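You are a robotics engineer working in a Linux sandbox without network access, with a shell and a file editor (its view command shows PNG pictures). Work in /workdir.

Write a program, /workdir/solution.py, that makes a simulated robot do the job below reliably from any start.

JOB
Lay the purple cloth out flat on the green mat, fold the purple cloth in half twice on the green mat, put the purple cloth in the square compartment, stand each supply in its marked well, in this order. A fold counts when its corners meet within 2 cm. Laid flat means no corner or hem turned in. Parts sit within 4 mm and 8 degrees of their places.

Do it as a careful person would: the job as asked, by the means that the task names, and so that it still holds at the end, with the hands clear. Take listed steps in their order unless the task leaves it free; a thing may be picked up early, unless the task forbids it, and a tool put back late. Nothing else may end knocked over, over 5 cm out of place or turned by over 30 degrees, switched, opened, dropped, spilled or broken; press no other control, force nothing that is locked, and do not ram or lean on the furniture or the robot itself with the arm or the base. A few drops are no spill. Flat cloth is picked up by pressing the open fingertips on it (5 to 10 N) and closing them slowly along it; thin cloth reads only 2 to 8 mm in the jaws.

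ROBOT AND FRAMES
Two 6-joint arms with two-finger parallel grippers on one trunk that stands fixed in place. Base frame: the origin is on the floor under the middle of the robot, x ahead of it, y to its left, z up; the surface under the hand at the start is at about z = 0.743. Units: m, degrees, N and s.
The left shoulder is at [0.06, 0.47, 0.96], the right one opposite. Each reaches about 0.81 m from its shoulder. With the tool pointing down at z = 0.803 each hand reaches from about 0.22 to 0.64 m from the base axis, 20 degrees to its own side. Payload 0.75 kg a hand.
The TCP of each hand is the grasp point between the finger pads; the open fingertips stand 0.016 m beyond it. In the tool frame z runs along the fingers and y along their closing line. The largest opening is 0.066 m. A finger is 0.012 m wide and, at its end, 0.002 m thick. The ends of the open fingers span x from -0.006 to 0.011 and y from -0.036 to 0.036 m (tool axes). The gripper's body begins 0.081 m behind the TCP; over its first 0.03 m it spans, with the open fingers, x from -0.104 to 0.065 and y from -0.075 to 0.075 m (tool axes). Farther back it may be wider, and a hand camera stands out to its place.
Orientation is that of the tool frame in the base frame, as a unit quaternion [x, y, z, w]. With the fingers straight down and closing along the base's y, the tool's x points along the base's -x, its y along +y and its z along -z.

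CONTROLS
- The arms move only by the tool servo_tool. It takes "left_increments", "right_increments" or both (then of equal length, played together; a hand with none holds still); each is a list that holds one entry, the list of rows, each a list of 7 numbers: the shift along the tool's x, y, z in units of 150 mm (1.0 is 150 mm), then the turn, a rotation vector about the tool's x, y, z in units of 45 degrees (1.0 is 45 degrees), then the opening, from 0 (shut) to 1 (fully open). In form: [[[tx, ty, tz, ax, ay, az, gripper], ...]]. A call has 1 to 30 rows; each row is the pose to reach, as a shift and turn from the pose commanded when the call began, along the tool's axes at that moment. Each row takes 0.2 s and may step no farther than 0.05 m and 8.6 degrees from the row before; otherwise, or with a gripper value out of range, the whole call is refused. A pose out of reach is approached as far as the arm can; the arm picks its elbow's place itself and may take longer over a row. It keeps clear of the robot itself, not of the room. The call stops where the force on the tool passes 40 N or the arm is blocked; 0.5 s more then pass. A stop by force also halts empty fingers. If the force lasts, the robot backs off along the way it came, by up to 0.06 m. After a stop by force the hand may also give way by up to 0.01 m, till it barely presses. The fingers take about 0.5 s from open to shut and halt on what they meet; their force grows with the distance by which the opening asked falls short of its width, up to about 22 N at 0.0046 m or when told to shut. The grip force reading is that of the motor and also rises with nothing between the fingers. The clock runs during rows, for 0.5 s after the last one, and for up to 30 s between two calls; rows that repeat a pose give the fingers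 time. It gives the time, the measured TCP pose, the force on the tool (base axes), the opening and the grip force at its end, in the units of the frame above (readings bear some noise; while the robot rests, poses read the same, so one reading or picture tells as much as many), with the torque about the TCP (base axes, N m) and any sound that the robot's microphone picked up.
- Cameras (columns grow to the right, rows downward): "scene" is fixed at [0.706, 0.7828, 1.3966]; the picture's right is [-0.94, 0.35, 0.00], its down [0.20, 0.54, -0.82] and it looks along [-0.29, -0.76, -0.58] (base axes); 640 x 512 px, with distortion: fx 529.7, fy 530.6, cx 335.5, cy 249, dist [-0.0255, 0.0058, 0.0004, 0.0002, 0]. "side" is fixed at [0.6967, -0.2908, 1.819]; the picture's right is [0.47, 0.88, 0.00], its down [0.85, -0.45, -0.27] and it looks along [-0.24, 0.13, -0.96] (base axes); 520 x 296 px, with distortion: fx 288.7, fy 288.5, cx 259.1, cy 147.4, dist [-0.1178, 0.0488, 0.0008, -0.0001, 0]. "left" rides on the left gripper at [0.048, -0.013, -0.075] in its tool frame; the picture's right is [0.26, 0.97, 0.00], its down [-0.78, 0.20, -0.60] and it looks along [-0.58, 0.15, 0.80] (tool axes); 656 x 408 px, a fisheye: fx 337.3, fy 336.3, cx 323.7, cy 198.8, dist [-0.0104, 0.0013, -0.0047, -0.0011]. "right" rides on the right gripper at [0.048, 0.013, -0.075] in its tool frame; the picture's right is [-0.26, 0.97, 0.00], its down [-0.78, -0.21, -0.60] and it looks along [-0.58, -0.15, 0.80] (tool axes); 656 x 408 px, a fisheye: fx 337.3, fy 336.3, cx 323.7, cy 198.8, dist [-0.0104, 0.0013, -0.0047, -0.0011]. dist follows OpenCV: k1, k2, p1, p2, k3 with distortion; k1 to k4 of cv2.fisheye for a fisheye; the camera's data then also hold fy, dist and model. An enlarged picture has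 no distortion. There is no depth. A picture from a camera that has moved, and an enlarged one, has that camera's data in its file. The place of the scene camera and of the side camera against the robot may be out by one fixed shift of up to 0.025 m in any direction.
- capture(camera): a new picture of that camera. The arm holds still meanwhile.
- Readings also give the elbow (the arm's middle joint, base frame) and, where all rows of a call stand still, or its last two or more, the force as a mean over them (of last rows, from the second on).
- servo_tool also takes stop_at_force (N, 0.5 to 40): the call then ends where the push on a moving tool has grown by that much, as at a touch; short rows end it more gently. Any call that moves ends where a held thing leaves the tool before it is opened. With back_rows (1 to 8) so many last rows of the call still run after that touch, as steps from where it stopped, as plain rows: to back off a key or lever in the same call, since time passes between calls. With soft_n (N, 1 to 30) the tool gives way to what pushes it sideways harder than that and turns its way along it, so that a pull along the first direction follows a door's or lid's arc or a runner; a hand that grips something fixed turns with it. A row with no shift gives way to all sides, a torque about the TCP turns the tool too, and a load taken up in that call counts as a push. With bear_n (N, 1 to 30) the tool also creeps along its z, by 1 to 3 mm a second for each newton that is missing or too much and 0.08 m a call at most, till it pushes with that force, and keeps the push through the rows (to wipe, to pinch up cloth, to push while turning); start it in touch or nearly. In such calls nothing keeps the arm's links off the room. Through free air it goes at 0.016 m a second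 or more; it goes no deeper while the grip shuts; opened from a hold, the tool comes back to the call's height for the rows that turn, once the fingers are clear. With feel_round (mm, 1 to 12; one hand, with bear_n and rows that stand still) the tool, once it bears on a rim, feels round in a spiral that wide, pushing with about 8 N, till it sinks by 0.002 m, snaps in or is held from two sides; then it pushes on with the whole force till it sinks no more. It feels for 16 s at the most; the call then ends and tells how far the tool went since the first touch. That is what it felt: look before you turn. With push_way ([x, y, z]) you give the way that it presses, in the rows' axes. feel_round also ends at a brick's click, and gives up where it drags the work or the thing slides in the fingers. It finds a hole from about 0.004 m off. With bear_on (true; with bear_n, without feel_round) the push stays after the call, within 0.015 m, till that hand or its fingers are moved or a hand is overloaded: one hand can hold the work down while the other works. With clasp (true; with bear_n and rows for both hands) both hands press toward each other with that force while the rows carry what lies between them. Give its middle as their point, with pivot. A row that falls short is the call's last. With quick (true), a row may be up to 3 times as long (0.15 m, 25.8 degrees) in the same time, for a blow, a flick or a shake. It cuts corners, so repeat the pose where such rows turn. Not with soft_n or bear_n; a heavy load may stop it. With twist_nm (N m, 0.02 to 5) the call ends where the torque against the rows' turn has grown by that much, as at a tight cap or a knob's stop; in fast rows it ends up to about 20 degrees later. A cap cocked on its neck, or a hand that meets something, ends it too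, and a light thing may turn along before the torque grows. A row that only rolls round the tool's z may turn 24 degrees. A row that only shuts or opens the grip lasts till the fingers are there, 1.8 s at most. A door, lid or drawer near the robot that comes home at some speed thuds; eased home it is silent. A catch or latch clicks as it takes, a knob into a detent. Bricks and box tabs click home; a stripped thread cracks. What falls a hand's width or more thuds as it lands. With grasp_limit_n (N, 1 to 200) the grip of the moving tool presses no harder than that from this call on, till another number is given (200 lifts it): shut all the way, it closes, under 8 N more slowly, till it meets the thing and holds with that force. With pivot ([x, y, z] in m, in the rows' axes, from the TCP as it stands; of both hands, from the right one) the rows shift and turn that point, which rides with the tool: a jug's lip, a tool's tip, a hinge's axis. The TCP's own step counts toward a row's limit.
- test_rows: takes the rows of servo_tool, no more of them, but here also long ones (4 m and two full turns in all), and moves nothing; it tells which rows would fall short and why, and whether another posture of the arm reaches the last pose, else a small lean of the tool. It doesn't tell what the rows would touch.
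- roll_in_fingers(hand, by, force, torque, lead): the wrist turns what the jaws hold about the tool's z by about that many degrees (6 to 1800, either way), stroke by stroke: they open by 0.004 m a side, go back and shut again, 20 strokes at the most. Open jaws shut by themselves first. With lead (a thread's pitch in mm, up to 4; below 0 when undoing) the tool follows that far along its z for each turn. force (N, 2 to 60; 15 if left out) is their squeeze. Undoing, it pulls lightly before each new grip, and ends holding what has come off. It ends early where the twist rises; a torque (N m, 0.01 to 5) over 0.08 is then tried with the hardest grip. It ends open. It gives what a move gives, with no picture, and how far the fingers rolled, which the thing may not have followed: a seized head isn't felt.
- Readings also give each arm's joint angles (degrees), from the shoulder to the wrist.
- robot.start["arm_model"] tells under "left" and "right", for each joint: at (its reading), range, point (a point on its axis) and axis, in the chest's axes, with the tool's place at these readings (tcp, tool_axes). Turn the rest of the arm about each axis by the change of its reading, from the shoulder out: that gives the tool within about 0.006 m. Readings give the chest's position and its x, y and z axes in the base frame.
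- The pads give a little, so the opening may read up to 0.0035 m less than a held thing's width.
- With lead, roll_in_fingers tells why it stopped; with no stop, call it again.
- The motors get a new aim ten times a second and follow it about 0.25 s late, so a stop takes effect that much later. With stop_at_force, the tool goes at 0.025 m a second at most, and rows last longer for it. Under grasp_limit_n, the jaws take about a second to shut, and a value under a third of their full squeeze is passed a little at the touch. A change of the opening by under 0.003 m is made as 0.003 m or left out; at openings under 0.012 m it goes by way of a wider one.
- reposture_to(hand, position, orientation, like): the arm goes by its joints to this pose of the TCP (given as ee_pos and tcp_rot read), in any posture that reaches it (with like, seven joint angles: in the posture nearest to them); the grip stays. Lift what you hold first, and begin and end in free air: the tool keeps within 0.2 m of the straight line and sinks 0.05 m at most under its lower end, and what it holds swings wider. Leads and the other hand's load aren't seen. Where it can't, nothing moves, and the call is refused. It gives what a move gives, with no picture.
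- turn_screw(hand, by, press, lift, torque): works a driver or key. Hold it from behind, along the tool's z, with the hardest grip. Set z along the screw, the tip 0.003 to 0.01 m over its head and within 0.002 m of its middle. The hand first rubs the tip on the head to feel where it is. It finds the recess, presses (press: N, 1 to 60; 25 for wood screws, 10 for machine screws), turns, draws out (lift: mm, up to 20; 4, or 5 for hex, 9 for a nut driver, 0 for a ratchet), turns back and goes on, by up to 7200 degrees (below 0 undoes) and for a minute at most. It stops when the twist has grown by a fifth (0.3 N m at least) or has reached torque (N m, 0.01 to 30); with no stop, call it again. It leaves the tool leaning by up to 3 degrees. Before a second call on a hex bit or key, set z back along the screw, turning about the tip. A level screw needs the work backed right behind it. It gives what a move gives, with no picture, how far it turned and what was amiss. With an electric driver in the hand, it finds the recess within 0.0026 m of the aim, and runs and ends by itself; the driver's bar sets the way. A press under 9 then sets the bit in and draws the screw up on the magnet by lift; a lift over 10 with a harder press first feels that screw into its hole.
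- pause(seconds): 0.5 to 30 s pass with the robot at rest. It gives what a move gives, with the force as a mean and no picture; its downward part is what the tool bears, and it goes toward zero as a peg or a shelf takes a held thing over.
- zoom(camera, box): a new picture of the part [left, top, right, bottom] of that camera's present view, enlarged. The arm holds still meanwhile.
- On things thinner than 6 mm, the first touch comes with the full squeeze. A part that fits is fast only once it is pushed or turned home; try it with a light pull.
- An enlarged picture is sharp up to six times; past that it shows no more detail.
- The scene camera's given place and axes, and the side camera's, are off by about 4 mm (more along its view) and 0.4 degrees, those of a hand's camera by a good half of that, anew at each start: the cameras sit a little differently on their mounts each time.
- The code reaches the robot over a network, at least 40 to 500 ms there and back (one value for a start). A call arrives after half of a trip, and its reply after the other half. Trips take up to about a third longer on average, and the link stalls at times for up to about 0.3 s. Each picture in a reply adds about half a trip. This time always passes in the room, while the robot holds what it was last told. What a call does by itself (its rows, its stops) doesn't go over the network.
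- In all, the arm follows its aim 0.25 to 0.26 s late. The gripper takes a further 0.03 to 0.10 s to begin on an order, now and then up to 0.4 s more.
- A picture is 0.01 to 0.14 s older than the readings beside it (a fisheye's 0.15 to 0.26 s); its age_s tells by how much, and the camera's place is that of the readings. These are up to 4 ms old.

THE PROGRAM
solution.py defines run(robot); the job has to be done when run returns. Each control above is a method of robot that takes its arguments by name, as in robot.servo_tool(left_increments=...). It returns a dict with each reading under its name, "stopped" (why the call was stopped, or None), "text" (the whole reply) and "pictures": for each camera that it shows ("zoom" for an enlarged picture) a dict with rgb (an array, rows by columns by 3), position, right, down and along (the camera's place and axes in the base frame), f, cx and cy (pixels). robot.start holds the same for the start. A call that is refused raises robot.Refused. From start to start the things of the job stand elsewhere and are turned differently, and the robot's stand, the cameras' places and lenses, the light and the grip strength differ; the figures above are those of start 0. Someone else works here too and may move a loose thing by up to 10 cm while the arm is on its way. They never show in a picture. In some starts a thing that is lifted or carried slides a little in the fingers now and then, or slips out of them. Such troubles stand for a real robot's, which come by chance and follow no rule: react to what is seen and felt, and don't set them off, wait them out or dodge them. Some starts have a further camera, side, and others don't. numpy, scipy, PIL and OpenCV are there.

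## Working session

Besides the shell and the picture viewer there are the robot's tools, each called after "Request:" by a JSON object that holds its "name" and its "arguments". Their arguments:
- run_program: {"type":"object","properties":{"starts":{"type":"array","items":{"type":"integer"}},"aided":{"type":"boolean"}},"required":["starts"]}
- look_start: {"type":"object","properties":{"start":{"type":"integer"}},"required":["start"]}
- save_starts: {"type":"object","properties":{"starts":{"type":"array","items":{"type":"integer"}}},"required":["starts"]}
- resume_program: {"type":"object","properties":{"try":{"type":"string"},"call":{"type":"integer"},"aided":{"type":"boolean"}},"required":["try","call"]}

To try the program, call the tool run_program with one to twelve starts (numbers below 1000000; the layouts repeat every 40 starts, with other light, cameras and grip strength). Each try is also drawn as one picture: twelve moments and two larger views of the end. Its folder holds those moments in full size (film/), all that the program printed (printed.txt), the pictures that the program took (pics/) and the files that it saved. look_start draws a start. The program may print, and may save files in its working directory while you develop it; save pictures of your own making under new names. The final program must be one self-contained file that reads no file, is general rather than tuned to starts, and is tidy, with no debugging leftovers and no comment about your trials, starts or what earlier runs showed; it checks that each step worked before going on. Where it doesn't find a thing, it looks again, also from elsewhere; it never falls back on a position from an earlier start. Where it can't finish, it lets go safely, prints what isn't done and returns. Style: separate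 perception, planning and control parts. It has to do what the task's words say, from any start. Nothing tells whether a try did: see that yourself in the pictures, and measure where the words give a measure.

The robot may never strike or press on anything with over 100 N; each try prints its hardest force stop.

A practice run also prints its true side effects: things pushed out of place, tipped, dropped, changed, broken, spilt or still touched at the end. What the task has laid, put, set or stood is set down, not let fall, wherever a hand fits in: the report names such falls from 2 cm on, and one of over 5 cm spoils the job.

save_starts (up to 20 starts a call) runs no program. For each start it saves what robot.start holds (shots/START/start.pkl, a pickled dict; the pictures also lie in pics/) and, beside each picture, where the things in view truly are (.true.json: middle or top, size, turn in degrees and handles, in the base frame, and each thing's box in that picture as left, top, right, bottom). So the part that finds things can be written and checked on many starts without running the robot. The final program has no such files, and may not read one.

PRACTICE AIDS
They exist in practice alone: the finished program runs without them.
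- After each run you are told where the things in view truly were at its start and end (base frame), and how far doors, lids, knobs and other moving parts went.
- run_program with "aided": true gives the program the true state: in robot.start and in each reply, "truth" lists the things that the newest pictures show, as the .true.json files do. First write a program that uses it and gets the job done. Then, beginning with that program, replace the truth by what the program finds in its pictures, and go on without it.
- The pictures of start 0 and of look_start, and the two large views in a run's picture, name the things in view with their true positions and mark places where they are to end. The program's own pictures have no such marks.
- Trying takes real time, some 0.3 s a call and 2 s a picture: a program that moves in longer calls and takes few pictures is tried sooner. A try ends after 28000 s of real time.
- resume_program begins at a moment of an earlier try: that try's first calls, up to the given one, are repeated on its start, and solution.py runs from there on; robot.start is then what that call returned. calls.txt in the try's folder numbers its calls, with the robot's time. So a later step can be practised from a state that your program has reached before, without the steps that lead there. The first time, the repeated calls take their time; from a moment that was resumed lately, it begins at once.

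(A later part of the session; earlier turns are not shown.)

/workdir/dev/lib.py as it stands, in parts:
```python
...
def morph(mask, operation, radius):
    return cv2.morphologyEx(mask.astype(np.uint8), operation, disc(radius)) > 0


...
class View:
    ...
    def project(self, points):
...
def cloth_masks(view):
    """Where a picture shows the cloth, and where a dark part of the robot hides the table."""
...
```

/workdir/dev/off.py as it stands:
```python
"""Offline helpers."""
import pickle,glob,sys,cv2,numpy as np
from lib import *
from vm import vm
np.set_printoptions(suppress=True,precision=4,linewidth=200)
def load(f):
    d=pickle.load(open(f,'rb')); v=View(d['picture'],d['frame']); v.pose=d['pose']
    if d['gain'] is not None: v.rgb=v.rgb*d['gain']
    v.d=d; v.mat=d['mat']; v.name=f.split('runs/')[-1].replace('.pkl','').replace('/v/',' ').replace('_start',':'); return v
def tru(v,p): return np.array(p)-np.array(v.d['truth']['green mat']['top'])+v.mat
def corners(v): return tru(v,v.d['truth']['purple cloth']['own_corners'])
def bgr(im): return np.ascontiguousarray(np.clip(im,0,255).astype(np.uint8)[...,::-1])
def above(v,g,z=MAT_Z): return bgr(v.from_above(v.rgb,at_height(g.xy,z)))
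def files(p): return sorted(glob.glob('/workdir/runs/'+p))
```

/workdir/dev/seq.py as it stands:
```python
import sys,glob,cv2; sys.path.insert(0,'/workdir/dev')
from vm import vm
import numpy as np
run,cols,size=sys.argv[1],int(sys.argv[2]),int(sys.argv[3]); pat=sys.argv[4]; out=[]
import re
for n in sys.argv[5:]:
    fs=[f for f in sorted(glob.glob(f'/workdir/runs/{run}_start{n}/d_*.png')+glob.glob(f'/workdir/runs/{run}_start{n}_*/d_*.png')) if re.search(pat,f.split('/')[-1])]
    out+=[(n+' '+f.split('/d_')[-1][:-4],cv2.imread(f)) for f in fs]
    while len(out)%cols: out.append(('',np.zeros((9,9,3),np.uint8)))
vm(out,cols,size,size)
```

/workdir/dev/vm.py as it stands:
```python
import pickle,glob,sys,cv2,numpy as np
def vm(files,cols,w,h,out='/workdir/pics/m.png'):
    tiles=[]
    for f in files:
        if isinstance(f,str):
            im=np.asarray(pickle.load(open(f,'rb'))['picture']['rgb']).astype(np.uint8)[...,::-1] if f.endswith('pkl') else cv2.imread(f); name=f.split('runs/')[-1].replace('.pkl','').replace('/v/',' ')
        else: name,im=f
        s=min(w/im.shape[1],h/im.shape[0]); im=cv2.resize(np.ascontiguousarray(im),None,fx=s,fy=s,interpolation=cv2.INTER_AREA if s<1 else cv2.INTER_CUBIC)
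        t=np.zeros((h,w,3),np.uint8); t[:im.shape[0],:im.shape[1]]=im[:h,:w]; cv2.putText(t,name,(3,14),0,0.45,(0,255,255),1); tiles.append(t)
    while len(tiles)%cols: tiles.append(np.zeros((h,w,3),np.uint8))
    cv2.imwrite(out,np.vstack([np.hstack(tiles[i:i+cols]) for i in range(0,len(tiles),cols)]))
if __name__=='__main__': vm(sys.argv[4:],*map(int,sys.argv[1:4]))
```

Request:
{"name": "run_program", "arguments": {"starts": [0,1,2,3,4,5,8,11,12,15,16,17], "aided": true}}

```text
start 0: the program ran to its end; ended at 380 s after 180 calls; force stops 0; side effects: none; picture: runs/010_start0/film.png
truly, at the start (base frame, m): purple cloth middle [0.605, 0.352, 0.762], its own corners [[0.504, 0.399, 0.741], [0.586, 0.323, 0.741], [0.605, 0.249, 0.741], [0.646, 0.43, 0.741]], 18% lying open; green mat top [0.525, -0.04, 0.743], turned -90.0 degrees; square compartment top [0.552, -0.395, 0.745], turned -90.0 degrees; small foam ball middle [0.478, 0.426, 0.762], turned 7.0 degrees; small glue pot middle [0.48, 0.291, 0.761], turned -96.0 degrees; blue pin tube middle [0.483, 0.227, 0.764], turned -100.0 degrees; red ribbon roll middle [0.353, 0.324, 0.755], turned 89.0 degrees; gold thread bobbin middle [0.35, 0.438, 0.76], turned -61.0 degrees; wooden kit case middle [0.51, -0.395, 0.752], turned -90.0 degrees
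truly, at the end (base frame, m): purple cloth middle [0.545, -0.334, 0.758], its own corners [[0.597, -0.288, 0.767], [0.603, -0.332, 0.751], [0.597, -0.196, 0.744], [0.513, -0.242, 0.744]], 32% lying open; green mat top [0.525, -0.04, 0.743], turned -90.0 degrees; square compartment top [0.552, -0.395, 0.745], turned -90.0 degrees; small foam ball middle [0.478, 0.426, 0.762], turned 7.0 degrees; small glue pot middle [0.48, 0.291, 0.761], turned -96.0 degrees; blue pin tube middle [0.483, 0.227, 0.764], turned -100.0 degrees; red ribbon roll middle [0.353, 0.324, 0.755], turned 89.0 degrees; gold thread bobbin middle [0.35, 0.438, 0.76], turned -61.0 degrees; wooden kit case middle [0.51, -0.395, 0.752], turned -90.0 degrees

start 1: the program ran to its end; ended at 302 s after 153 calls; force stops 0; side effects: none; picture: runs/010_start1/film.png
truly, at the start (base frame, m): purple cloth middle [0.511, 0.307, 0.759], its own corners [[0.429, 0.35, 0.741], [0.479, 0.272, 0.741], [0.472, 0.205, 0.741], [0.633, 0.333, 0.743]], 22% lying open; green mat top [0.425, -0.04, 0.743], turned -90.0 degrees; square compartment top [0.452, -0.395, 0.745], turned -90.0 degrees; small foam ball middle [0.295, 0.341, 0.762], turned 97.0 degrees; small glue pot middle [0.466, 0.413, 0.761], turned -123.0 degrees; blue pin tube middle [0.356, 0.336, 0.764], turned 62.0 degrees; red ribbon roll middle [0.268, 0.268, 0.755], turned 174.0 degrees; gold thread bobbin middle [0.28, 0.205, 0.76], turned 173.0 degrees
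truly, at the end (base frame, m): purple cloth middle [0.451, -0.394, 0.75], its own corners [[0.515, -0.294, 0.748], [0.517, -0.293, 0.746], [0.533, -0.339, 0.753], [0.51, -0.318, 0.751]], 27% lying open; green mat top [0.425, -0.04, 0.743], turned -90.0 degrees; square compartment top [0.452, -0.395, 0.745], turned -90.0 degrees; small foam ball middle [0.295, 0.341, 0.762], turned 97.0 degrees; small glue pot middle [0.466, 0.413, 0.761], turned -123.0 degrees; blue pin tube middle [0.356, 0.336, 0.764], turned 62.0 degrees; red ribbon roll middle [0.268, 0.268, 0.755], turned 174.0 degrees; gold thread bobbin middle [0.28, 0.205, 0.76], turned 173.0 degrees; wooden kit case middle [0.41, -0.395, 0.752], turned -90.0 degrees

start 2: the program ran to its end; ended at 380 s after 188 calls; force stops 0; side effects: none; picture: runs/010_start2/film.png
truly, at the start (base frame, m): purple cloth middle [0.493, 0.319, 0.762], its own corners [[0.431, 0.41, 0.741], [0.456, 0.295, 0.741], [0.454, 0.218, 0.741], [0.588, 0.375, 0.741]], 21% lying open; green mat top [0.425, -0.04, 0.743], turned -90.0 degrees; square compartment top [0.452, -0.395, 0.745], turned -90.0 degrees; small foam ball middle [0.318, 0.416, 0.762], turned -176.0 degrees; small glue pot middle [0.283, 0.287, 0.761], turned -179.0 degrees; blue pin tube middle [0.38, 0.317, 0.764], turned 25.0 degrees; red ribbon roll middle [0.393, 0.388, 0.755], turned -64.0 degrees; gold thread bobbin middle [0.263, 0.233, 0.76], turned 78.0 degrees
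truly, at the end (base frame, m): purple cloth middle [0.447, -0.389, 0.749], its own corners [[0.517, -0.312, 0.755], [0.499, -0.305, 0.76], [0.523, -0.302, 0.748], [0.525, -0.301, 0.746]], 26% lying open; green mat top [0.425, -0.04, 0.743], turned -90.0 degrees; square compartment top [0.452, -0.395, 0.745], turned -90.0 degrees; small foam ball middle [0.318, 0.416, 0.762], turned -176.0 degrees; small glue pot middle [0.283, 0.287, 0.761], turned -179.0 degrees; blue pin tube middle [0.38, 0.317, 0.764], turned 25.0 degrees; red ribbon roll middle [0.393, 0.388, 0.755], turned -64.0 degrees; gold thread bobbin middle [0.263, 0.233, 0.76], turned 78.0 degrees; wooden kit case middle [0.41, -0.395, 0.752], turned -90.0 degrees

start 3: the program ran to its end; ended at 360 s after 180 calls; force stops 0; side effects: none; picture: runs/010_start3/film.png
truly, at the start (base frame, m): purple cloth middle [0.518, 0.305, 0.76], its own corners [[0.438, 0.366, 0.741], [0.491, 0.267, 0.741], [0.502, 0.184, 0.741], [0.623, 0.32, 0.742]], 21% lying open; green mat top [0.425, -0.04, 0.743], turned -90.0 degrees; square compartment top [0.452, -0.395, 0.745], turned -90.0 degrees; small foam ball middle [0.309, 0.388, 0.762], turned 131.0 degrees; small glue pot middle [0.326, 0.229, 0.761], turned -176.0 degrees; blue pin tube middle [0.395, 0.439, 0.764], turned -85.0 degrees; red ribbon roll middle [0.321, 0.311, 0.755], turned -90.0 degrees; gold thread bobbin middle [0.375, 0.328, 0.76], turned -111.0 degrees; wooden kit case middle [0.41, -0.395, 0.752], turned -90.0 degrees
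truly, at the end (base frame, m): purple cloth middle [0.441, -0.349, 0.758], its own corners [[0.415, -0.283, 0.747], [0.509, -0.337, 0.748], [0.526, -0.343, 0.754], [0.41, -0.212, 0.754]], 31% lying open; green mat top [0.425, -0.04, 0.743], turned -90.0 degrees; square compartment top [0.452, -0.395, 0.745], turned -90.0 degrees; small foam ball middle [0.309, 0.388, 0.762], turned 131.0 degrees; small glue pot middle [0.326, 0.229, 0.761], turned -176.0 degrees; blue pin tube middle [0.395, 0.439, 0.764], turned -85.0 degrees; red ribbon roll middle [0.321, 0.311, 0.755], turned -90.0 degrees; gold thread bobbin middle [0.375, 0.328, 0.76], turned -111.0 degrees; wooden kit case middle [0.41, -0.395, 0.752], turned -90.0 degrees

start 4: the program ran to its end; ended at 364 s after 159 calls; force stops 0; side effects: none; picture: runs/010_start4/film.png
truly, at the start (base frame, m): purple cloth middle [0.533, 0.323, 0.762], its own corners [[0.449, 0.377, 0.741], [0.502, 0.286, 0.741], [0.503, 0.214, 0.741], [0.653, 0.369, 0.743]], 21% lying open; green mat top [0.475, -0.04, 0.743], turned -90.0 degrees; square compartment top [0.502, -0.395, 0.745], turned -90.0 degrees; small foam ball middle [0.43, 0.313, 0.762], turned -84.0 degrees; small glue pot middle [0.328, 0.225, 0.761], turned -143.0 degrees; blue pin tube middle [0.412, 0.246, 0.764], turned 143.0 degrees; red ribbon roll middle [0.308, 0.42, 0.755], turned -12.0 degrees; gold thread bobbin middle [0.37, 0.315, 0.76], turned 8.0 degrees
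truly, at the end (base frame, m): purple cloth middle [0.486, -0.381, 0.757], its own corners [[0.579, -0.337, 0.755], [0.578, -0.346, 0.758], [0.388, -0.268, 0.77], [0.505, -0.28, 0.765]], 28% lying open; green mat top [0.475, -0.04, 0.743], turned -90.0 degrees; square compartment top [0.502, -0.395, 0.745], turned -90.0 degrees; small foam ball middle [0.427, 0.314, 0.762], turned -86.0 degrees; small glue pot middle [0.328, 0.225, 0.761], turned -143.0 degrees; blue pin tube middle [0.412, 0.246, 0.764], turned 143.0 degrees; red ribbon roll middle [0.308, 0.42, 0.755], turned -12.0 degrees; gold thread bobbin middle [0.37, 0.315, 0.76], turned 8.0 degrees; wooden kit case middle [0.46, -0.395, 0.752], turned -90.0 degrees

start 5: the program ran to its end; ended at 396 s after 178 calls; force stops 2, the hardest at 51 N; side effects: none; picture: runs/010_start5/film.png
truly, at the start (base frame, m): purple cloth middle [0.469, 0.286, 0.763], its own corners [[0.389, 0.356, 0.741], [0.44, 0.255, 0.741], [0.431, 0.181, 0.741], [0.537, 0.352, 0.741]], 20% lying open; green mat top [0.375, -0.04, 0.743], turned -90.0 degrees; square compartment top [0.402, -0.395, 0.745], turned -90.0 degrees; small foam ball middle [0.405, 0.425, 0.762], turned 96.0 degrees; small glue pot middle [0.32, 0.236, 0.761], turned -145.0 degrees; blue pin tube middle [0.337, 0.332, 0.764], turned 37.0 degrees; red ribbon roll middle [0.239, 0.245, 0.755], turned -146.0 degrees; gold thread bobbin middle [0.234, 0.366, 0.76], turned 34.0 degrees
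truly, at the end (base frame, m): purple cloth middle [0.402, -0.41, 0.751], its own corners [[0.489, -0.325, 0.746], [0.467, -0.338, 0.767], [0.469, -0.324, 0.752], [0.471, -0.321, 0.75]], 26% lying open; green mat top [0.375, -0.04, 0.743], turned -90.0 degrees; square compartment top [0.403, -0.395, 0.745], turned -90.0 degrees; small foam ball middle [0.405, 0.425, 0.762], turned 96.0 degrees; small glue pot middle [0.32, 0.236, 0.761], turned -145.0 degrees; blue pin tube middle [0.337, 0.332, 0.764], turned 37.0 degrees; red ribbon roll middle [0.239, 0.245, 0.755], turned -146.0 degrees; gold thread bobbin middle [0.234, 0.366, 0.76], turned 34.0 degrees; wooden kit case middle [0.361, -0.395, 0.752], turned -90.0 degrees

start 8: the program ran to its end; ended at 684 s after 328 calls; force stops 51, the hardest at 53 N; side effects: none; picture: runs/010_start8/film.png
truly, at the start (base frame, m): purple cloth middle [0.662, 0.312, 0.761], its own corners [[0.601, 0.4, 0.741], [0.57, 0.289, 0.741], [0.581, 0.257, 0.742], [0.705, 0.332, 0.78]], 20% lying open; green mat top [0.525, -0.04, 0.743], turned -90.0 degrees; square compartment top [0.552, -0.395, 0.745], turned -90.0 degrees; small foam ball middle [0.385, 0.367, 0.762], turned -76.0 degrees; small glue pot middle [0.381, 0.285, 0.761], turned -175.0 degrees; blue pin tube middle [0.443, 0.372, 0.764], turned 106.0 degrees; red ribbon roll middle [0.349, 0.22, 0.755], turned -3.0 degrees; gold thread bobbin middle [0.491, 0.227, 0.76], turned 126.0 degrees
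truly, at the end (base frame, m): purple cloth middle [0.55, 0.025, 0.753], its own corners [[0.574, 0.117, 0.744], [0.69, 0.18, 0.747], [0.471, -0.013, 0.746], [0.444, -0.149, 0.766]], 39% lying open; green mat top [0.525, -0.04, 0.743], turned -90.0 degrees; square compartment top [0.552, -0.395, 0.745], turned -90.0 degrees; small foam ball middle [0.385, 0.367, 0.762], turned -76.0 degrees; small glue pot middle [0.381, 0.285, 0.761], turned -175.0 degrees; blue pin tube middle [0.443, 0.372, 0.764], turned 106.0 degrees; red ribbon roll middle [0.349, 0.22, 0.755], turned -3.0 degrees; gold thread bobbin middle [0.491, 0.227, 0.76], turned 126.0 degrees; wooden kit case middle [0.51, -0.395, 0.752], turned -90.0 degrees

start 11: the program ran to its end; ended at 513 s after 232 calls; force stops 0; side effects: none; picture: runs/010_start11/film.png
truly, at the start (base frame, m): purple cloth middle [0.594, 0.295, 0.759], its own corners [[0.511, 0.334, 0.741], [0.564, 0.255, 0.741], [0.56, 0.185, 0.741], [0.709, 0.331, 0.744]], 22% lying open; green mat top [0.475, -0.04, 0.743], turned -90.0 degrees; square compartment top [0.502, -0.395, 0.745], turned -90.0 degrees; small foam ball middle [0.413, 0.321, 0.762], turned -142.0 degrees; small glue pot middle [0.337, 0.242, 0.761], turned -37.0 degrees; blue pin tube middle [0.387, 0.401, 0.764], turned -7.0 degrees; red ribbon roll middle [0.402, 0.243, 0.755], turned 101.0 degrees; gold thread bobbin middle [0.311, 0.451, 0.76], turned -41.0 degrees
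truly, at the end (base frame, m): purple cloth middle [0.497, -0.377, 0.754], its own corners [[0.483, -0.253, 0.759], [0.502, -0.271, 0.78], [0.6, -0.333, 0.755], [0.573, -0.297, 0.746]], 30% lying open; green mat top [0.475, -0.04, 0.743], turned -90.0 degrees; square compartment top [0.502, -0.395, 0.745], turned -90.0 degrees; small foam ball middle [0.413, 0.321, 0.762], turned -142.0 degrees; small glue pot middle [0.337, 0.242, 0.761], turned -37.0 degrees; blue pin tube middle [0.387, 0.401, 0.764], turned -7.0 degrees; red ribbon roll middle [0.402, 0.243, 0.755], turned 101.0 degrees; gold thread bobbin middle [0.311, 0.451, 0.76], turned -41.0 degrees; wooden kit case middle [0.46, -0.395, 0.752], turned -90.0 degrees

start 12: the program ran to its end; ended at 287 s after 155 calls; force stops 0; side effects: none; picture: runs/010_start12/film.png
truly, at the start (base frame, m): purple cloth middle [0.514, 0.326, 0.765], its own corners [[0.457, 0.427, 0.741], [0.458, 0.29, 0.742], [0.453, 0.227, 0.741], [0.627, 0.386, 0.741]], 21% lying open; green mat top [0.425, -0.04, 0.743], turned -90.0 degrees; square compartment top [0.452, -0.395, 0.745], turned -90.0 degrees; small foam ball middle [0.309, 0.241, 0.762], turned -130.0 degrees; small glue pot middle [0.33, 0.482, 0.761], turned -60.0 degrees; blue pin tube middle [0.34, 0.319, 0.764], turned 73.0 degrees; red ribbon roll middle [0.296, 0.399, 0.755], turned -73.0 degrees; gold thread bobbin middle [0.468, 0.398, 0.76], turned 10.0 degrees
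truly, at the end (base frame, m): purple cloth middle [0.447, -0.384, 0.755], its own corners [[0.495, -0.291, 0.763], [0.506, -0.333, 0.759], [0.513, -0.305, 0.765], [0.502, -0.28, 0.765]], 25% lying open; green mat top [0.425, -0.04, 0.743], turned -90.0 degrees; square compartment top [0.452, -0.395, 0.745], turned -90.0 degrees; small foam ball middle [0.309, 0.241, 0.762], turned -130.0 degrees; small glue pot middle [0.33, 0.482, 0.761], turned -60.0 degrees; blue pin tube middle [0.34, 0.319, 0.764], turned 73.0 degrees; red ribbon roll middle [0.296, 0.399, 0.755], turned -73.0 degrees; gold thread bobbin middle [0.468, 0.399, 0.76], turned 9.0 degrees; wooden kit case middle [0.41, -0.395, 0.752], turned -90.0 degrees

start 15: the program ran to its end; ended at 333 s after 168 calls; force stops 0; side effects: none; picture: runs/010_start15/film.png
truly, at the start (base frame, m): purple cloth middle [0.577, 0.342, 0.762], its own corners [[0.468, 0.367, 0.741], [0.544, 0.296, 0.741], [0.546, 0.214, 0.741], [0.687, 0.444, 0.742]], 26% lying open; green mat top [0.475, -0.04, 0.743], turned -90.0 degrees; square compartment top [0.502, -0.395, 0.745], turned -90.0 degrees; small foam ball middle [0.419, 0.29, 0.762], turned -122.0 degrees; small glue pot middle [0.307, 0.323, 0.761], turned -1.0 degrees; blue pin tube middle [0.525, 0.445, 0.764], turned 122.0 degrees; red ribbon roll middle [0.329, 0.381, 0.755], turned 162.0 degrees; gold thread bobbin middle [0.338, 0.247, 0.76], turned 177.0 degrees; wooden kit case middle [0.46, -0.395, 0.752], turned -90.0 degrees
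truly, at the end (base frame, m): purple cloth middle [0.496, -0.401, 0.753], its own corners [[0.587, -0.318, 0.751], [0.54, -0.331, 0.752], [0.566, -0.314, 0.757], [0.563, -0.316, 0.753]], 25% lying open; green mat top [0.475, -0.04, 0.743], turned -90.0 degrees; square compartment top [0.502, -0.395, 0.745], turned -90.0 degrees; small foam ball middle [0.419, 0.29, 0.762], turned -122.0 degrees; small glue pot middle [0.307, 0.323, 0.761], turned -1.0 degrees; blue pin tube middle [0.525, 0.445, 0.764], turned 122.0 degrees; red ribbon roll middle [0.329, 0.381, 0.755], turned 162.0 degrees; gold thread bobbin middle [0.338, 0.247, 0.76], turned 177.0 degrees; wooden kit case middle [0.46, -0.395, 0.752], turned -90.0 degrees

start 16: the program ran to its end; ended at 301 s after 157 calls; force stops 0; side effects: none; picture: runs/010_start16/film.png
truly, at the start (base frame, m): purple cloth middle [0.54, 0.307, 0.763], its own corners [[0.445, 0.352, 0.741], [0.521, 0.269, 0.741], [0.531, 0.2, 0.741], [0.55, 0.385, 0.749]], 18% lying open; green mat top [0.425, -0.04, 0.743], turned -90.0 degrees; square compartment top [0.452, -0.395, 0.745], turned -90.0 degrees; small foam ball middle [0.347, 0.234, 0.762], turned -95.0 degrees; small glue pot middle [0.385, 0.477, 0.761], turned -5.0 degrees; blue pin tube middle [0.361, 0.298, 0.764], turned 30.0 degrees; red ribbon roll middle [0.281, 0.26, 0.755], turned -92.0 degrees; gold thread bobbin middle [0.356, 0.351, 0.76], turned -62.0 degrees
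truly, at the end (base frame, m): purple cloth middle [0.446, -0.369, 0.754], its own corners [[0.552, -0.329, 0.746], [0.532, -0.327, 0.765], [0.516, -0.278, 0.777], [0.471, -0.268, 0.748]], 27% lying open; green mat top [0.425, -0.04, 0.743], turned -90.0 degrees; square compartment top [0.452, -0.395, 0.745], turned -90.0 degrees; small foam ball middle [0.347, 0.234, 0.762], turned -95.0 degrees; small glue pot middle [0.385, 0.477, 0.761], turned -5.0 degrees; blue pin tube middle [0.361, 0.298, 0.764], turned 30.0 degrees; red ribbon roll middle [0.281, 0.26, 0.755], turned -92.0 degrees; gold thread bobbin middle [0.356, 0.351, 0.76], turned -62.0 degrees; wooden kit case middle [0.41, -0.395, 0.752], turned -90.0 degrees

start 17: the program ran to its end; ended at 421 s after 184 calls; force stops 0; side effects: none; picture: runs/010_start17/film.png
truly, at the start (base frame, m): purple cloth middle [0.533, 0.312, 0.766], its own corners [[0.482, 0.407, 0.741], [0.487, 0.288, 0.741], [0.468, 0.223, 0.741], [0.557, 0.383, 0.756]], 18% lying open; green mat top [0.425, -0.04, 0.743], turned -90.0 degrees; square compartment top [0.452, -0.395, 0.745], turned -90.0 degrees; small foam ball middle [0.276, 0.293, 0.762], turned -73.0 degrees; small glue pot middle [0.319, 0.213, 0.761], turned 55.0 degrees; blue pin tube middle [0.369, 0.327, 0.764], turned 68.0 degrees; red ribbon roll middle [0.387, 0.435, 0.755], turned 10.0 degrees; gold thread bobbin middle [0.379, 0.236, 0.76], turned 75.0 degrees
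truly, at the end (base frame, m): purple cloth middle [0.442, -0.402, 0.752], its own corners [[0.514, -0.303, 0.747], [0.504, -0.324, 0.759], [0.479, -0.309, 0.769], [0.512, -0.315, 0.75]], 25% lying open; green mat top [0.425, -0.04, 0.743], turned -90.0 degrees; square compartment top [0.452, -0.395, 0.745], turned -90.0 degrees; small foam ball middle [0.276, 0.293, 0.762], turned -73.0 degrees; small glue pot middle [0.319, 0.213, 0.761], turned 55.0 degrees; blue pin tube middle [0.369, 0.327, 0.764], turned 68.0 degrees; red ribbon roll middle [0.387, 0.435, 0.755], turned 10.0 degrees; gold thread bobbin middle [0.379, 0.236, 0.76], turned 75.0 degrees; wooden kit case middle [0.41, -0.395, 0.752], turned -90.0 degrees
```

```bash
cd /workdir/dev; for s in 0 1 2 3 4 5 8 11 12 15 16 17; do echo "== $s $(grep -h 'after' ../runs/010_start$s/log.txt | sed -E 's/.*after (\w+): area ([0-9.]+).*/\1:\2/' | tr '\n' ' ')"; grep -hE "RES|no room" ../runs/010_start$s/log.txt | sed -E 's/^\[[^]]*\] RES//' | cut -c1-130; done; python3 seq.py 010 10 200 'F1|F2|box' 0 1 2 3 4 5 11 12 15 16 17;  cat > seq2.py <<'E'
import sys,glob,cv2,re; sys.path.insert(0,'/workdir/dev')
from vm import vm
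run,cols,size=sys.argv[1],int(sys.argv[2]),int(sys.argv[3]); pat=sys.argv[4]; out=[]
ds=sorted(glob.glob(f'/workdir/runs/{run}_start*'),key=lambda d:int(re.findall(r'start(\d+)',d)[0]))
for d in ds:
    n=re.findall(r'start(\d+)',d)[0]
    if sys.argv[5:] and n not in sys.argv[5:]: continue
    out+=[(n+' '+f.split('/d_')[-1][:-4],cv2.imread(f)) for f in sorted(glob.glob(d+'/d_*.png')) if re.search(pat,f.split('/')[-1])]
vm(out,cols,size,int(size*min(1,max(i.shape[0]/i.shape[1] for _,i in out))))
E
python3 seq2.py 010 9 220 'F1_t|F2_[12]|box'
```

```text
== 0 trail:0.36 hem:0.35 trail:0.45 skew:0.61 hem:1.04 
 xout [(0.0022, [-1, 10, 0]), (0.0024, [1, -13, 0])] short [24, -12] 0.97
 drag [42, 35, 41, 41] short [21, -12] 0.98
 x [(0.0028, [-6, 16, -10]), (0.0028, [-9, -13, -11])] short [-9, 58] 0.92
 drag [41, 37, 38, -9] short [-12, 22] 0.99
 fold1 [-12, -13, 0] [-24, -28, 9]
 fold2 1 225
 box 0.05 136
== 1 trail:0.41 hem:0.81 
 diag [(0.002, [-19, 5, -10]), (0.0041, [-9, -12, -13])] short [142, 27] 0.89
 drag [41, 34, 28, 40] short [127, 19] 0.91
 yout [(0.0022, [-4, 0, 20]), (0.0022, [-12, 4, 0])] short [41, 14] 0.96
 drag [31, 45, 38, 35] short [35, -8] 0.99
 fold1 [10, -9, -6] [6, 0, 11]
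 fold2 2 42
 box 0.05 49
== 2 trail:0.32 trail:0.44 skew:0.44 hem:0.60 hem:0.91 
 xs [(0.001, [-7, 10, -6]), (0.0018, [1, -5, 17])] short [0, 3] 0.97
 drag [34, 40, 45, 42] short [-6, 1] 0.98
 ds [(0.0016, [-9, -6, 0]), (0.0016, [-1, 0, 0])] short [11, -11] 0.98
 drag [43, 41, 39, 43] short [5, -12] 0.98
 fold1 [-3, -3, -7] [-10, -14, -5]
 fold2 2 34
 box 0.08 26
== 3 trail:0.35 skew:0.40 hem:0.78 hem:0.83 
 x [(0.0023, [-10, 13, -11]), (0.0021, [-9, -12, -10])] short [-7, 70] 0.88
 drag [41, 5, 41, 40] short [-13, 46] 0.94
 dout [(0.0021, [1, 1, 1]), (0.0023, [1, -1, 3])] short [59, -7] 0.97
 drag [42, 44, 41, 39] short [58, -10] 0.97
 fold1 [16, -26, -12] [-12, -21, -12]
 fold2 1 169
 box 0.08 175
== 4 trail:0.41 skew:0.56 hem:0.91 
 pinchfail xs [(0.0025, [5, 8, 13]), (0.0, [-6, -9, -9])]
 pinchfail ds [(0.0, [-2, -13, -6]), (0.0018, [-1, 2, -1])]
 fold1 [-5, -47, 13] [-74, -70, 11]
 fold2 2 240
 box 0.05 205
== 5 trail:0.35 hem:0.80 miss:0.84 [#97 223s r846] REPLY servo_tool ['stopped in row 3 (right hand): the force on the tool passed its limit at 40 N (the readings are from after the stop); the commanded pose is now the measured one'] [#98 224s r849] REPLY servo_tool ['stopped in row 2 (right hand): the force on the tool passed its limit at 51 N (the readings are from after the stop); the commanded pose is now the measured one'] 
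 ds [(0.0022, [-1, 1, 8]), (0.0026, [2, -2, -2])] short [-9, 174] 0.88
 drag [32, 40, 37, 18] short [-1, 157] 0.9
 pinchfail ys [(0.0442, [-9, -8, -5]), (0.0445, [-14, -4, -21])]
 xout [(0.0022, [-1, 12, 10]), (0.0016, [1, -5, 19])] short [-1, 15] 0.94
 drag [45, 39, 36, 24] short [-7, 1] 0.98
 fold1 [-14, -4, 17] [-13, -1, 11]
 fold2 2 34
 box 0.05 26
== 8 trail:0.38 hem:0.67 hem:0.98 [#123 261s r962] REPLY servo_tool ['stopped in row 3 (right hand): the force on the tool passed its limit at 49 N (the readings are from after the stop); the commanded pose is now the measured one'] [#124 262s r966] REPLY servo_tool ['stopped in row 3 (right hand): the force on the tool passed its limit at 48 N (the readings are from after the stop); the commanded pose is now the measured one'] [#125 264s r971] REPLY servo_tool ['stopped in row 3 (right hand): the force on the tool passed its limit at 49 N (the readings are from after the stop); the commanded pose is now the measured one'] [#126 265s r976] REPLY servo_tool ['stopped in row 3 (right hand): the force on the tool passed its limit at 49 N (the readings are from after the stop); the commanded pose is now the measured one'] [#127 266s r981] REPLY servo_tool ['stopped in row 3 (right hand): the force on the tool passed its limit at 48 N (the readings are from after the stop); the commanded pose is now the measured one'] [#128 268s r986] REPLY servo_tool ['stopped in row 4 (right hand): the force on the tool passed its limit at 45 N (the readings are from after the stop); the commanded pose is now the measured one'] [#139 290s r1074] REPLY servo_tool ['stopped in row 5 (right hand): the force on the tool passed its limit at 40 N (the readings are from after the stop); the commanded pose is now the measured one'] [#140 292s r1084]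 REPLY servo_tool ['stopped in row 5 (right hand): the force on the tool passed its limit at 40 N (the readings are from after the stop); the commanded pose is now the measured one'] trail:0.47 [#159 331s r1237] REPLY servo_tool ['stopped in row 3 (right hand): the force on the tool passed its limit at 40 N (the readings are from after the stop); the commanded pose is now the measured one'] [#161 334s r1247] REPLY servo_tool ['stopped in row 3 (right hand): the force on the tool passed its limit at 40 N (the readings are from after the stop); the commanded pose is now the measured one'] [#162 335s r1251] REPLY servo_tool ['stopped in row 3 (right hand): the force on the tool passed its limit at 40 N (the readings are from after the stop); the commanded pose is now the measured one'] [#163 337s r1255] REPLY servo_tool ['stopped in row 3 (right hand): the force on the tool passed its limit at 40 N (the readings are from after the stop); the commanded pose is now the measured one'] [#164 338s r1259] REPLY servo_tool ['stopped in row 3 (right hand): the force on the tool passed its limit at 40 N (the readings are from after the stop); the commanded pose is now the measured one'] [#165 340s r1263] REPLY servo_tool ['stopped in row 3 (right hand): the force on the tool passed its limit at 40 N (the readings are from after the stop); the commanded pose is now the measured one'] [#166 341s r1266] REPLY servo_tool ['stopped in row 3 (right hand): the force on the tool passed its limit at 40 N (the readings are from after the stop); the commanded pose is now the measured one'] [#167 342s r1270] REPLY servo_tool ['stopped in row 3 (right hand): the force on the tool passed its limit at 40 N (the readings are from after the stop); the commanded pose is now the measured one'] [#168 344s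 r1273] REPLY servo_tool ['stopped in row 4 (right hand): the force on the tool passed its limit at 40 N (the readings are from after the stop); the commanded pose is now the measured one'] hem:0.28 trail:0.25 trail:0.29 [#199 417s r1468] REPLY servo_tool ['stopped in row 8 (right hand): the force on the tool passed its limit at 40 N (the readings are from after the stop); the commanded pose is now the measured one'] [#200 419s r1473] REPLY servo_tool ['stopped in row 5 (right hand): the force on the tool passed its limit at 48 N (the readings are from after the stop); the commanded pose is now the measured one'] hem:0.31 [#210 440s r1527] REPLY servo_tool ['stopped in row 6 (right hand): the force on the tool passed its limit at 40 N (the readings are from after the stop); the commanded pose is now the measured one'] [#211 442s r1534] REPLY servo_tool ['stopped in row 4 (right hand): the force on the tool passed its limit at 40 N (the readings are from after the stop); the commanded pose is now the measured one'] trail:0.31 [#220 458s r1572] REPLY servo_tool ['stopped in row 3 (right hand): the force on the tool passed its limit at 49 N (the readings are from after the stop); the commanded pose is now the measured one'] [#221 460s r1577] REPLY servo_tool ['stopped in row 4 (right hand): the force on the tool passed its limit at 53 N (the readings are from after the stop); the commanded pose is now the measured one'] hem:0.37 [#235 490s r1650] REPLY servo_tool ['stopped in row 5 (right hand): the force on the tool passed its limit at 42 N (the readings are from after the stop); the commanded pose is now the measured one'] [#236 492s r1660] REPLY servo_tool ['stopped in row 5 (right hand): the force on the tool passed its limit at 42 N (the readings are from after the stop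); the commanded pose is now the measured one'] [#237 494s r1667] REPLY servo_tool ['stopped in row 5 (right hand): the force on the tool passed its limit at 42 N (the readings are from after the stop); the commanded pose is now the measured one'] hem:0.41 [#250 522s r1737] REPLY servo_tool ['stopped in row 3 (right hand): the force on the tool passed its limit at 51 N (the readings are from after the stop); the commanded pose is now the measured one'] [#251 523s r1744] REPLY servo_tool ['stopped in row 5 (right hand): the force on the tool passed its limit at 40 N (the readings are from after the stop); the commanded pose is now the measured one'] [#252 525s r1750] REPLY servo_tool ['stopped in row 5 (right hand): the force on the tool passed its limit at 42 N (the readings are from after the stop); the commanded pose is now the measured one'] [#253 526s r1756] REPLY servo_tool ['stopped in row 4 (right hand): the force on the tool passed its limit at 43 N (the readings are from after the stop); the commanded pose is now the measured one'] [#254 528s r1762] REPLY servo_tool ['stopped in row 4 (right hand): the force on the tool passed its limit at 43 N (the readings are from after the stop); the commanded pose is now the measured one'] [#255 530s r1767] REPLY servo_tool ['stopped in row 4 (right hand): the force on the tool passed its limit at 42 N (the readings are from after the stop); the commanded pose is now the measured one'] [#256 531s r1773] REPLY servo_tool ['stopped in row 4 (right hand): the force on the tool passed its limit at 42 N (the readings are from after the stop); the commanded pose is now the measured one'] [#257 533s r1779] REPLY servo_tool ['stopped in row 5 (right hand): the force on the tool passed its limit at 42 N (the readings are from after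 the stop); the commanded pose is now the measured one'] [#258 534s r1784] REPLY servo_tool ['stopped in row 4 (right hand): the force on the tool passed its limit at 43 N (the readings are from after the stop); the commanded pose is now the measured one'] [#259 536s r1796] REPLY servo_tool ['stopped in row 8 (right hand): the force on the tool passed its limit at 41 N (the readings are from after the stop); the commanded pose is now the measured one'] hem:0.59 [#272 560s r1876] REPLY servo_tool ['stopped in row 3 (right hand): the force on the tool passed its limit at 41 N (the readings are from after the stop); the commanded pose is now the measured one'] [#273 562s r1883] REPLY servo_tool ['stopped in row 4 (right hand): the force on the tool passed its limit at 42 N (the readings are from after the stop); the commanded pose is now the measured one'] [#274 563s r1889] REPLY servo_tool ['stopped in row 4 (right hand): the force on the tool passed its limit at 40 N (the readings are from after the stop); the commanded pose is now the measured one'] [#275 565s r1894] REPLY servo_tool ['stopped in row 3 (right hand): the force on the tool passed its limit at 42 N (the readings are from after the stop); the commanded pose is now the measured one'] [#276 566s r1900] REPLY servo_tool ['stopped in row 3 (right hand): the force on the tool passed its limit at 43 N (the readings are from after the stop); the commanded pose is now the measured one'] [#277 567s r1906] REPLY servo_tool ['stopped in row 3 (right hand): the force on the tool passed its limit at 43 N (the readings are from after the stop); the commanded pose is now the measured one'] [#278 569s r1911] REPLY servo_tool ['stopped in row 3 (right hand): the force on the tool passed its limit at 44 N (the readings are from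 after the stop); the commanded pose is now the measured one'] [#279 570s r1916] REPLY servo_tool ['stopped in row 3 (right hand): the force on the tool passed its limit at 45 N (the readings are from after the stop); the commanded pose is now the measured one'] [#280 571s r1921] REPLY servo_tool ['stopped in row 3 (right hand): the force on the tool passed its limit at 44 N (the readings are from after the stop); the commanded pose is now the measured one'] [#281 573s r1927] REPLY servo_tool ['stopped in row 3 (right hand): the force on the tool passed its limit at 46 N (the readings are from after the stop); the commanded pose is now the measured one'] [#282 574s r1933] REPLY servo_tool ['stopped in row 3 (right hand): the force on the tool passed its limit at 40 N (the readings are from after the stop); the commanded pose is now the measured one'] [#283 576s r1942] REPLY servo_tool ['stopped in row 8 (right hand): the force on the tool passed its limit at 40 N (the readings are from after the stop); the commanded pose is now the measured one'] hem:0.51 skew:0.45 [#309 635s r2136] REPLY servo_tool ['stopped in row 4 (right hand): the force on the tool passed its limit at 40 N (the readings are from after the stop); the commanded pose is now the measured one'] [#310 637s r2141] REPLY servo_tool ['stopped in row 4 (right hand): the force on the tool passed its limit at 40 N (the readings are from after the stop); the commanded pose is now the measured one'] [#312 641s r2155] REPLY servo_tool ['stopped in row 6 (left hand): the force on the tool passed its limit at 40 N (the readings are from after the stop); the commanded pose is now the measured one'] hem:0.46 
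 pinchfail ys [(0.0, [-9, -9, -9]), (0.0, [-8, 10, -13])]
 xout [(0.0018, [2, 10, 17]), (0.0018, [1, -1, 20])] short [-6, 17] 0.96
 drag [21, 32, 41, 3] short [5, 5] 0.96
 x [(0.0021, [-4, 6, -1]), (0.0036, [-12, -9, -4])] short [327, 125] 0.43
== 11 trail:0.40 skew:0.51 hem:0.54 skew:0.54 hem:1.03 
 xout [(0.0016, [-1, 11, 9]), (0.0024, [2, -5, 16])] short [-4, 1] 0.98
 drag [40, 42, 43, 42] short [-9, 0] 0.98
 x [(0.0025, [0, 16, -1]), (0.003, [-4, -9, -13])] short [17, 6] 0.9
 drag [39, 40, 2, 39] short [-6, 1] 0.96
 dout [(0.0021, [2, 1, 2]), (0.0018, [3, -3, 9])] short [25, -3] 0.96
 drag [38, 27, 41, 40] short [12, -3] 0.97
 fold1 [7, -10, -14] [9, -11, -8]
 fold2 2 113
 box 0.08 142
== 12 trail:0.36 hem:0.98 
 yout [(0.003, [-16, 0, 6]), (0.002, [-13, 0, -1])] short [19, -1] 0.97
 drag [37, 39, 42, 42] short [15, -5] 0.99
 y [(0.002, [-17, -1, -1]), (0.002, [-11, -9, -12])] short [-9, 17] 0.99
 drag [45, 45, 46, 40] short [-11, 15] 0.98
 fold1 [16, -16, 12] [4, -3, -1]
 fold2 1 39
 box 0.05 53
== 15 trail:0.49 skew:0.36 trail:0.40 skew:0.43 hem:0.80 
 xs [(0.0015, [1, 6, 2]), (0.0019, [4, -4, 33])] short [-13, 7] 0.98
 drag [43, 41, 39, 42] short [-15, 4] 0.98
 fold1 [46, -49, 0] [10, -11, 0]
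 fold2 1 46
 box 0.08 49
== 16 trail:0.51 skew:0.61 hem:0.98 
 pinchfail ys [(0.0016, [-19, 7, 11]), (0.0, [-15, 28, -11])]
 xout [(0.002, [0, 13, -1]), (0.0022, [-1, -12, 0])] short [-9, 11] 0.99
 drag [37, 42, 39, 28] short [-12, 4] 0.99
 fold1 [-5, -4, 9] [-14, -12, 15]
 fold2 2 101
 box 0.05 101
== 17 trail:0.38 hem:0.75 miss:0.79 hem:1.01 
 dout [(0.0018, [9, 5, 26]), (0.0018, [5, -5, 13])] short [-3, -4] 0.98
 drag [45, 41, 44, 51] short [-6, -8] 0.99
 diag [(0.0018, [-2, 14, -7]), (0.0021, [-8, -7, -15])] short [18, -3] 0.95
 drag [43, 39, 4, 41] short [-5, -6] 0.99
 fold1 [0, -6, 1] [12, -9, 9]
 fold2 2 54
 box 0.05 36
```

View /workdir/pics/m.png

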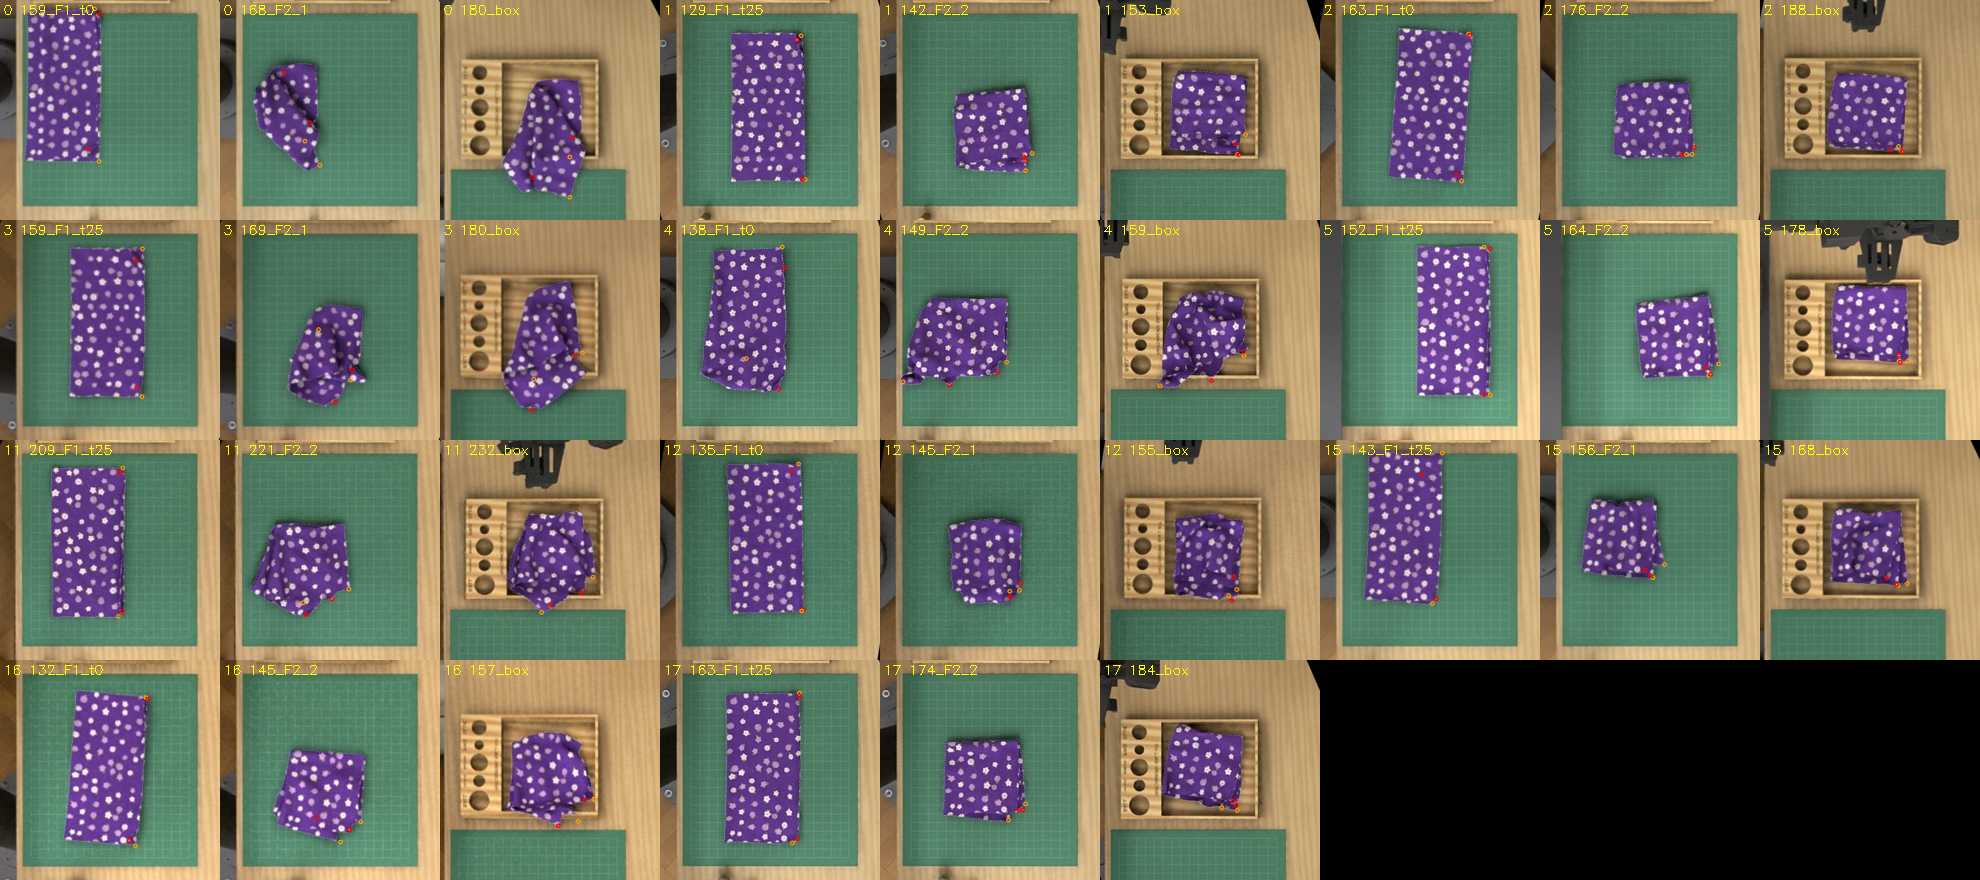

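```bash
cd /workdir/dev; python3 - <<'E'
from off import *
out=[]
for n in (1,2,11,16,17):
    for pat in ('F1_hang','F2_hang','F2c'):
        f=files(f'010_start{n}/d_*{pat}.png')[0]; k=f.split('/d_')[1][:3]; v=load(f'/workdir/runs/010_start{n}/v/{k}_scene.pkl')
        m=cloth_masks(v)[0]; ys,xs=np.nonzero(morph(m,cv2.MORPH_OPEN,4)); im=bgr(v.rgb*1.3)
        for c in corners(v): cv2.circle(im,tuple(v.project(c).round().astype(int).tolist()),4,(0,0,255),1)
        out.append((f'{n} {pat}',im[max(ys.min()-30,0):ys.max()+20,max(xs.min()-20,0):xs.max()+20]))
vm([out[3*i+j] for j in range(3) for i in range(5)],5,400,330)
E
```

```text
(no output)
```

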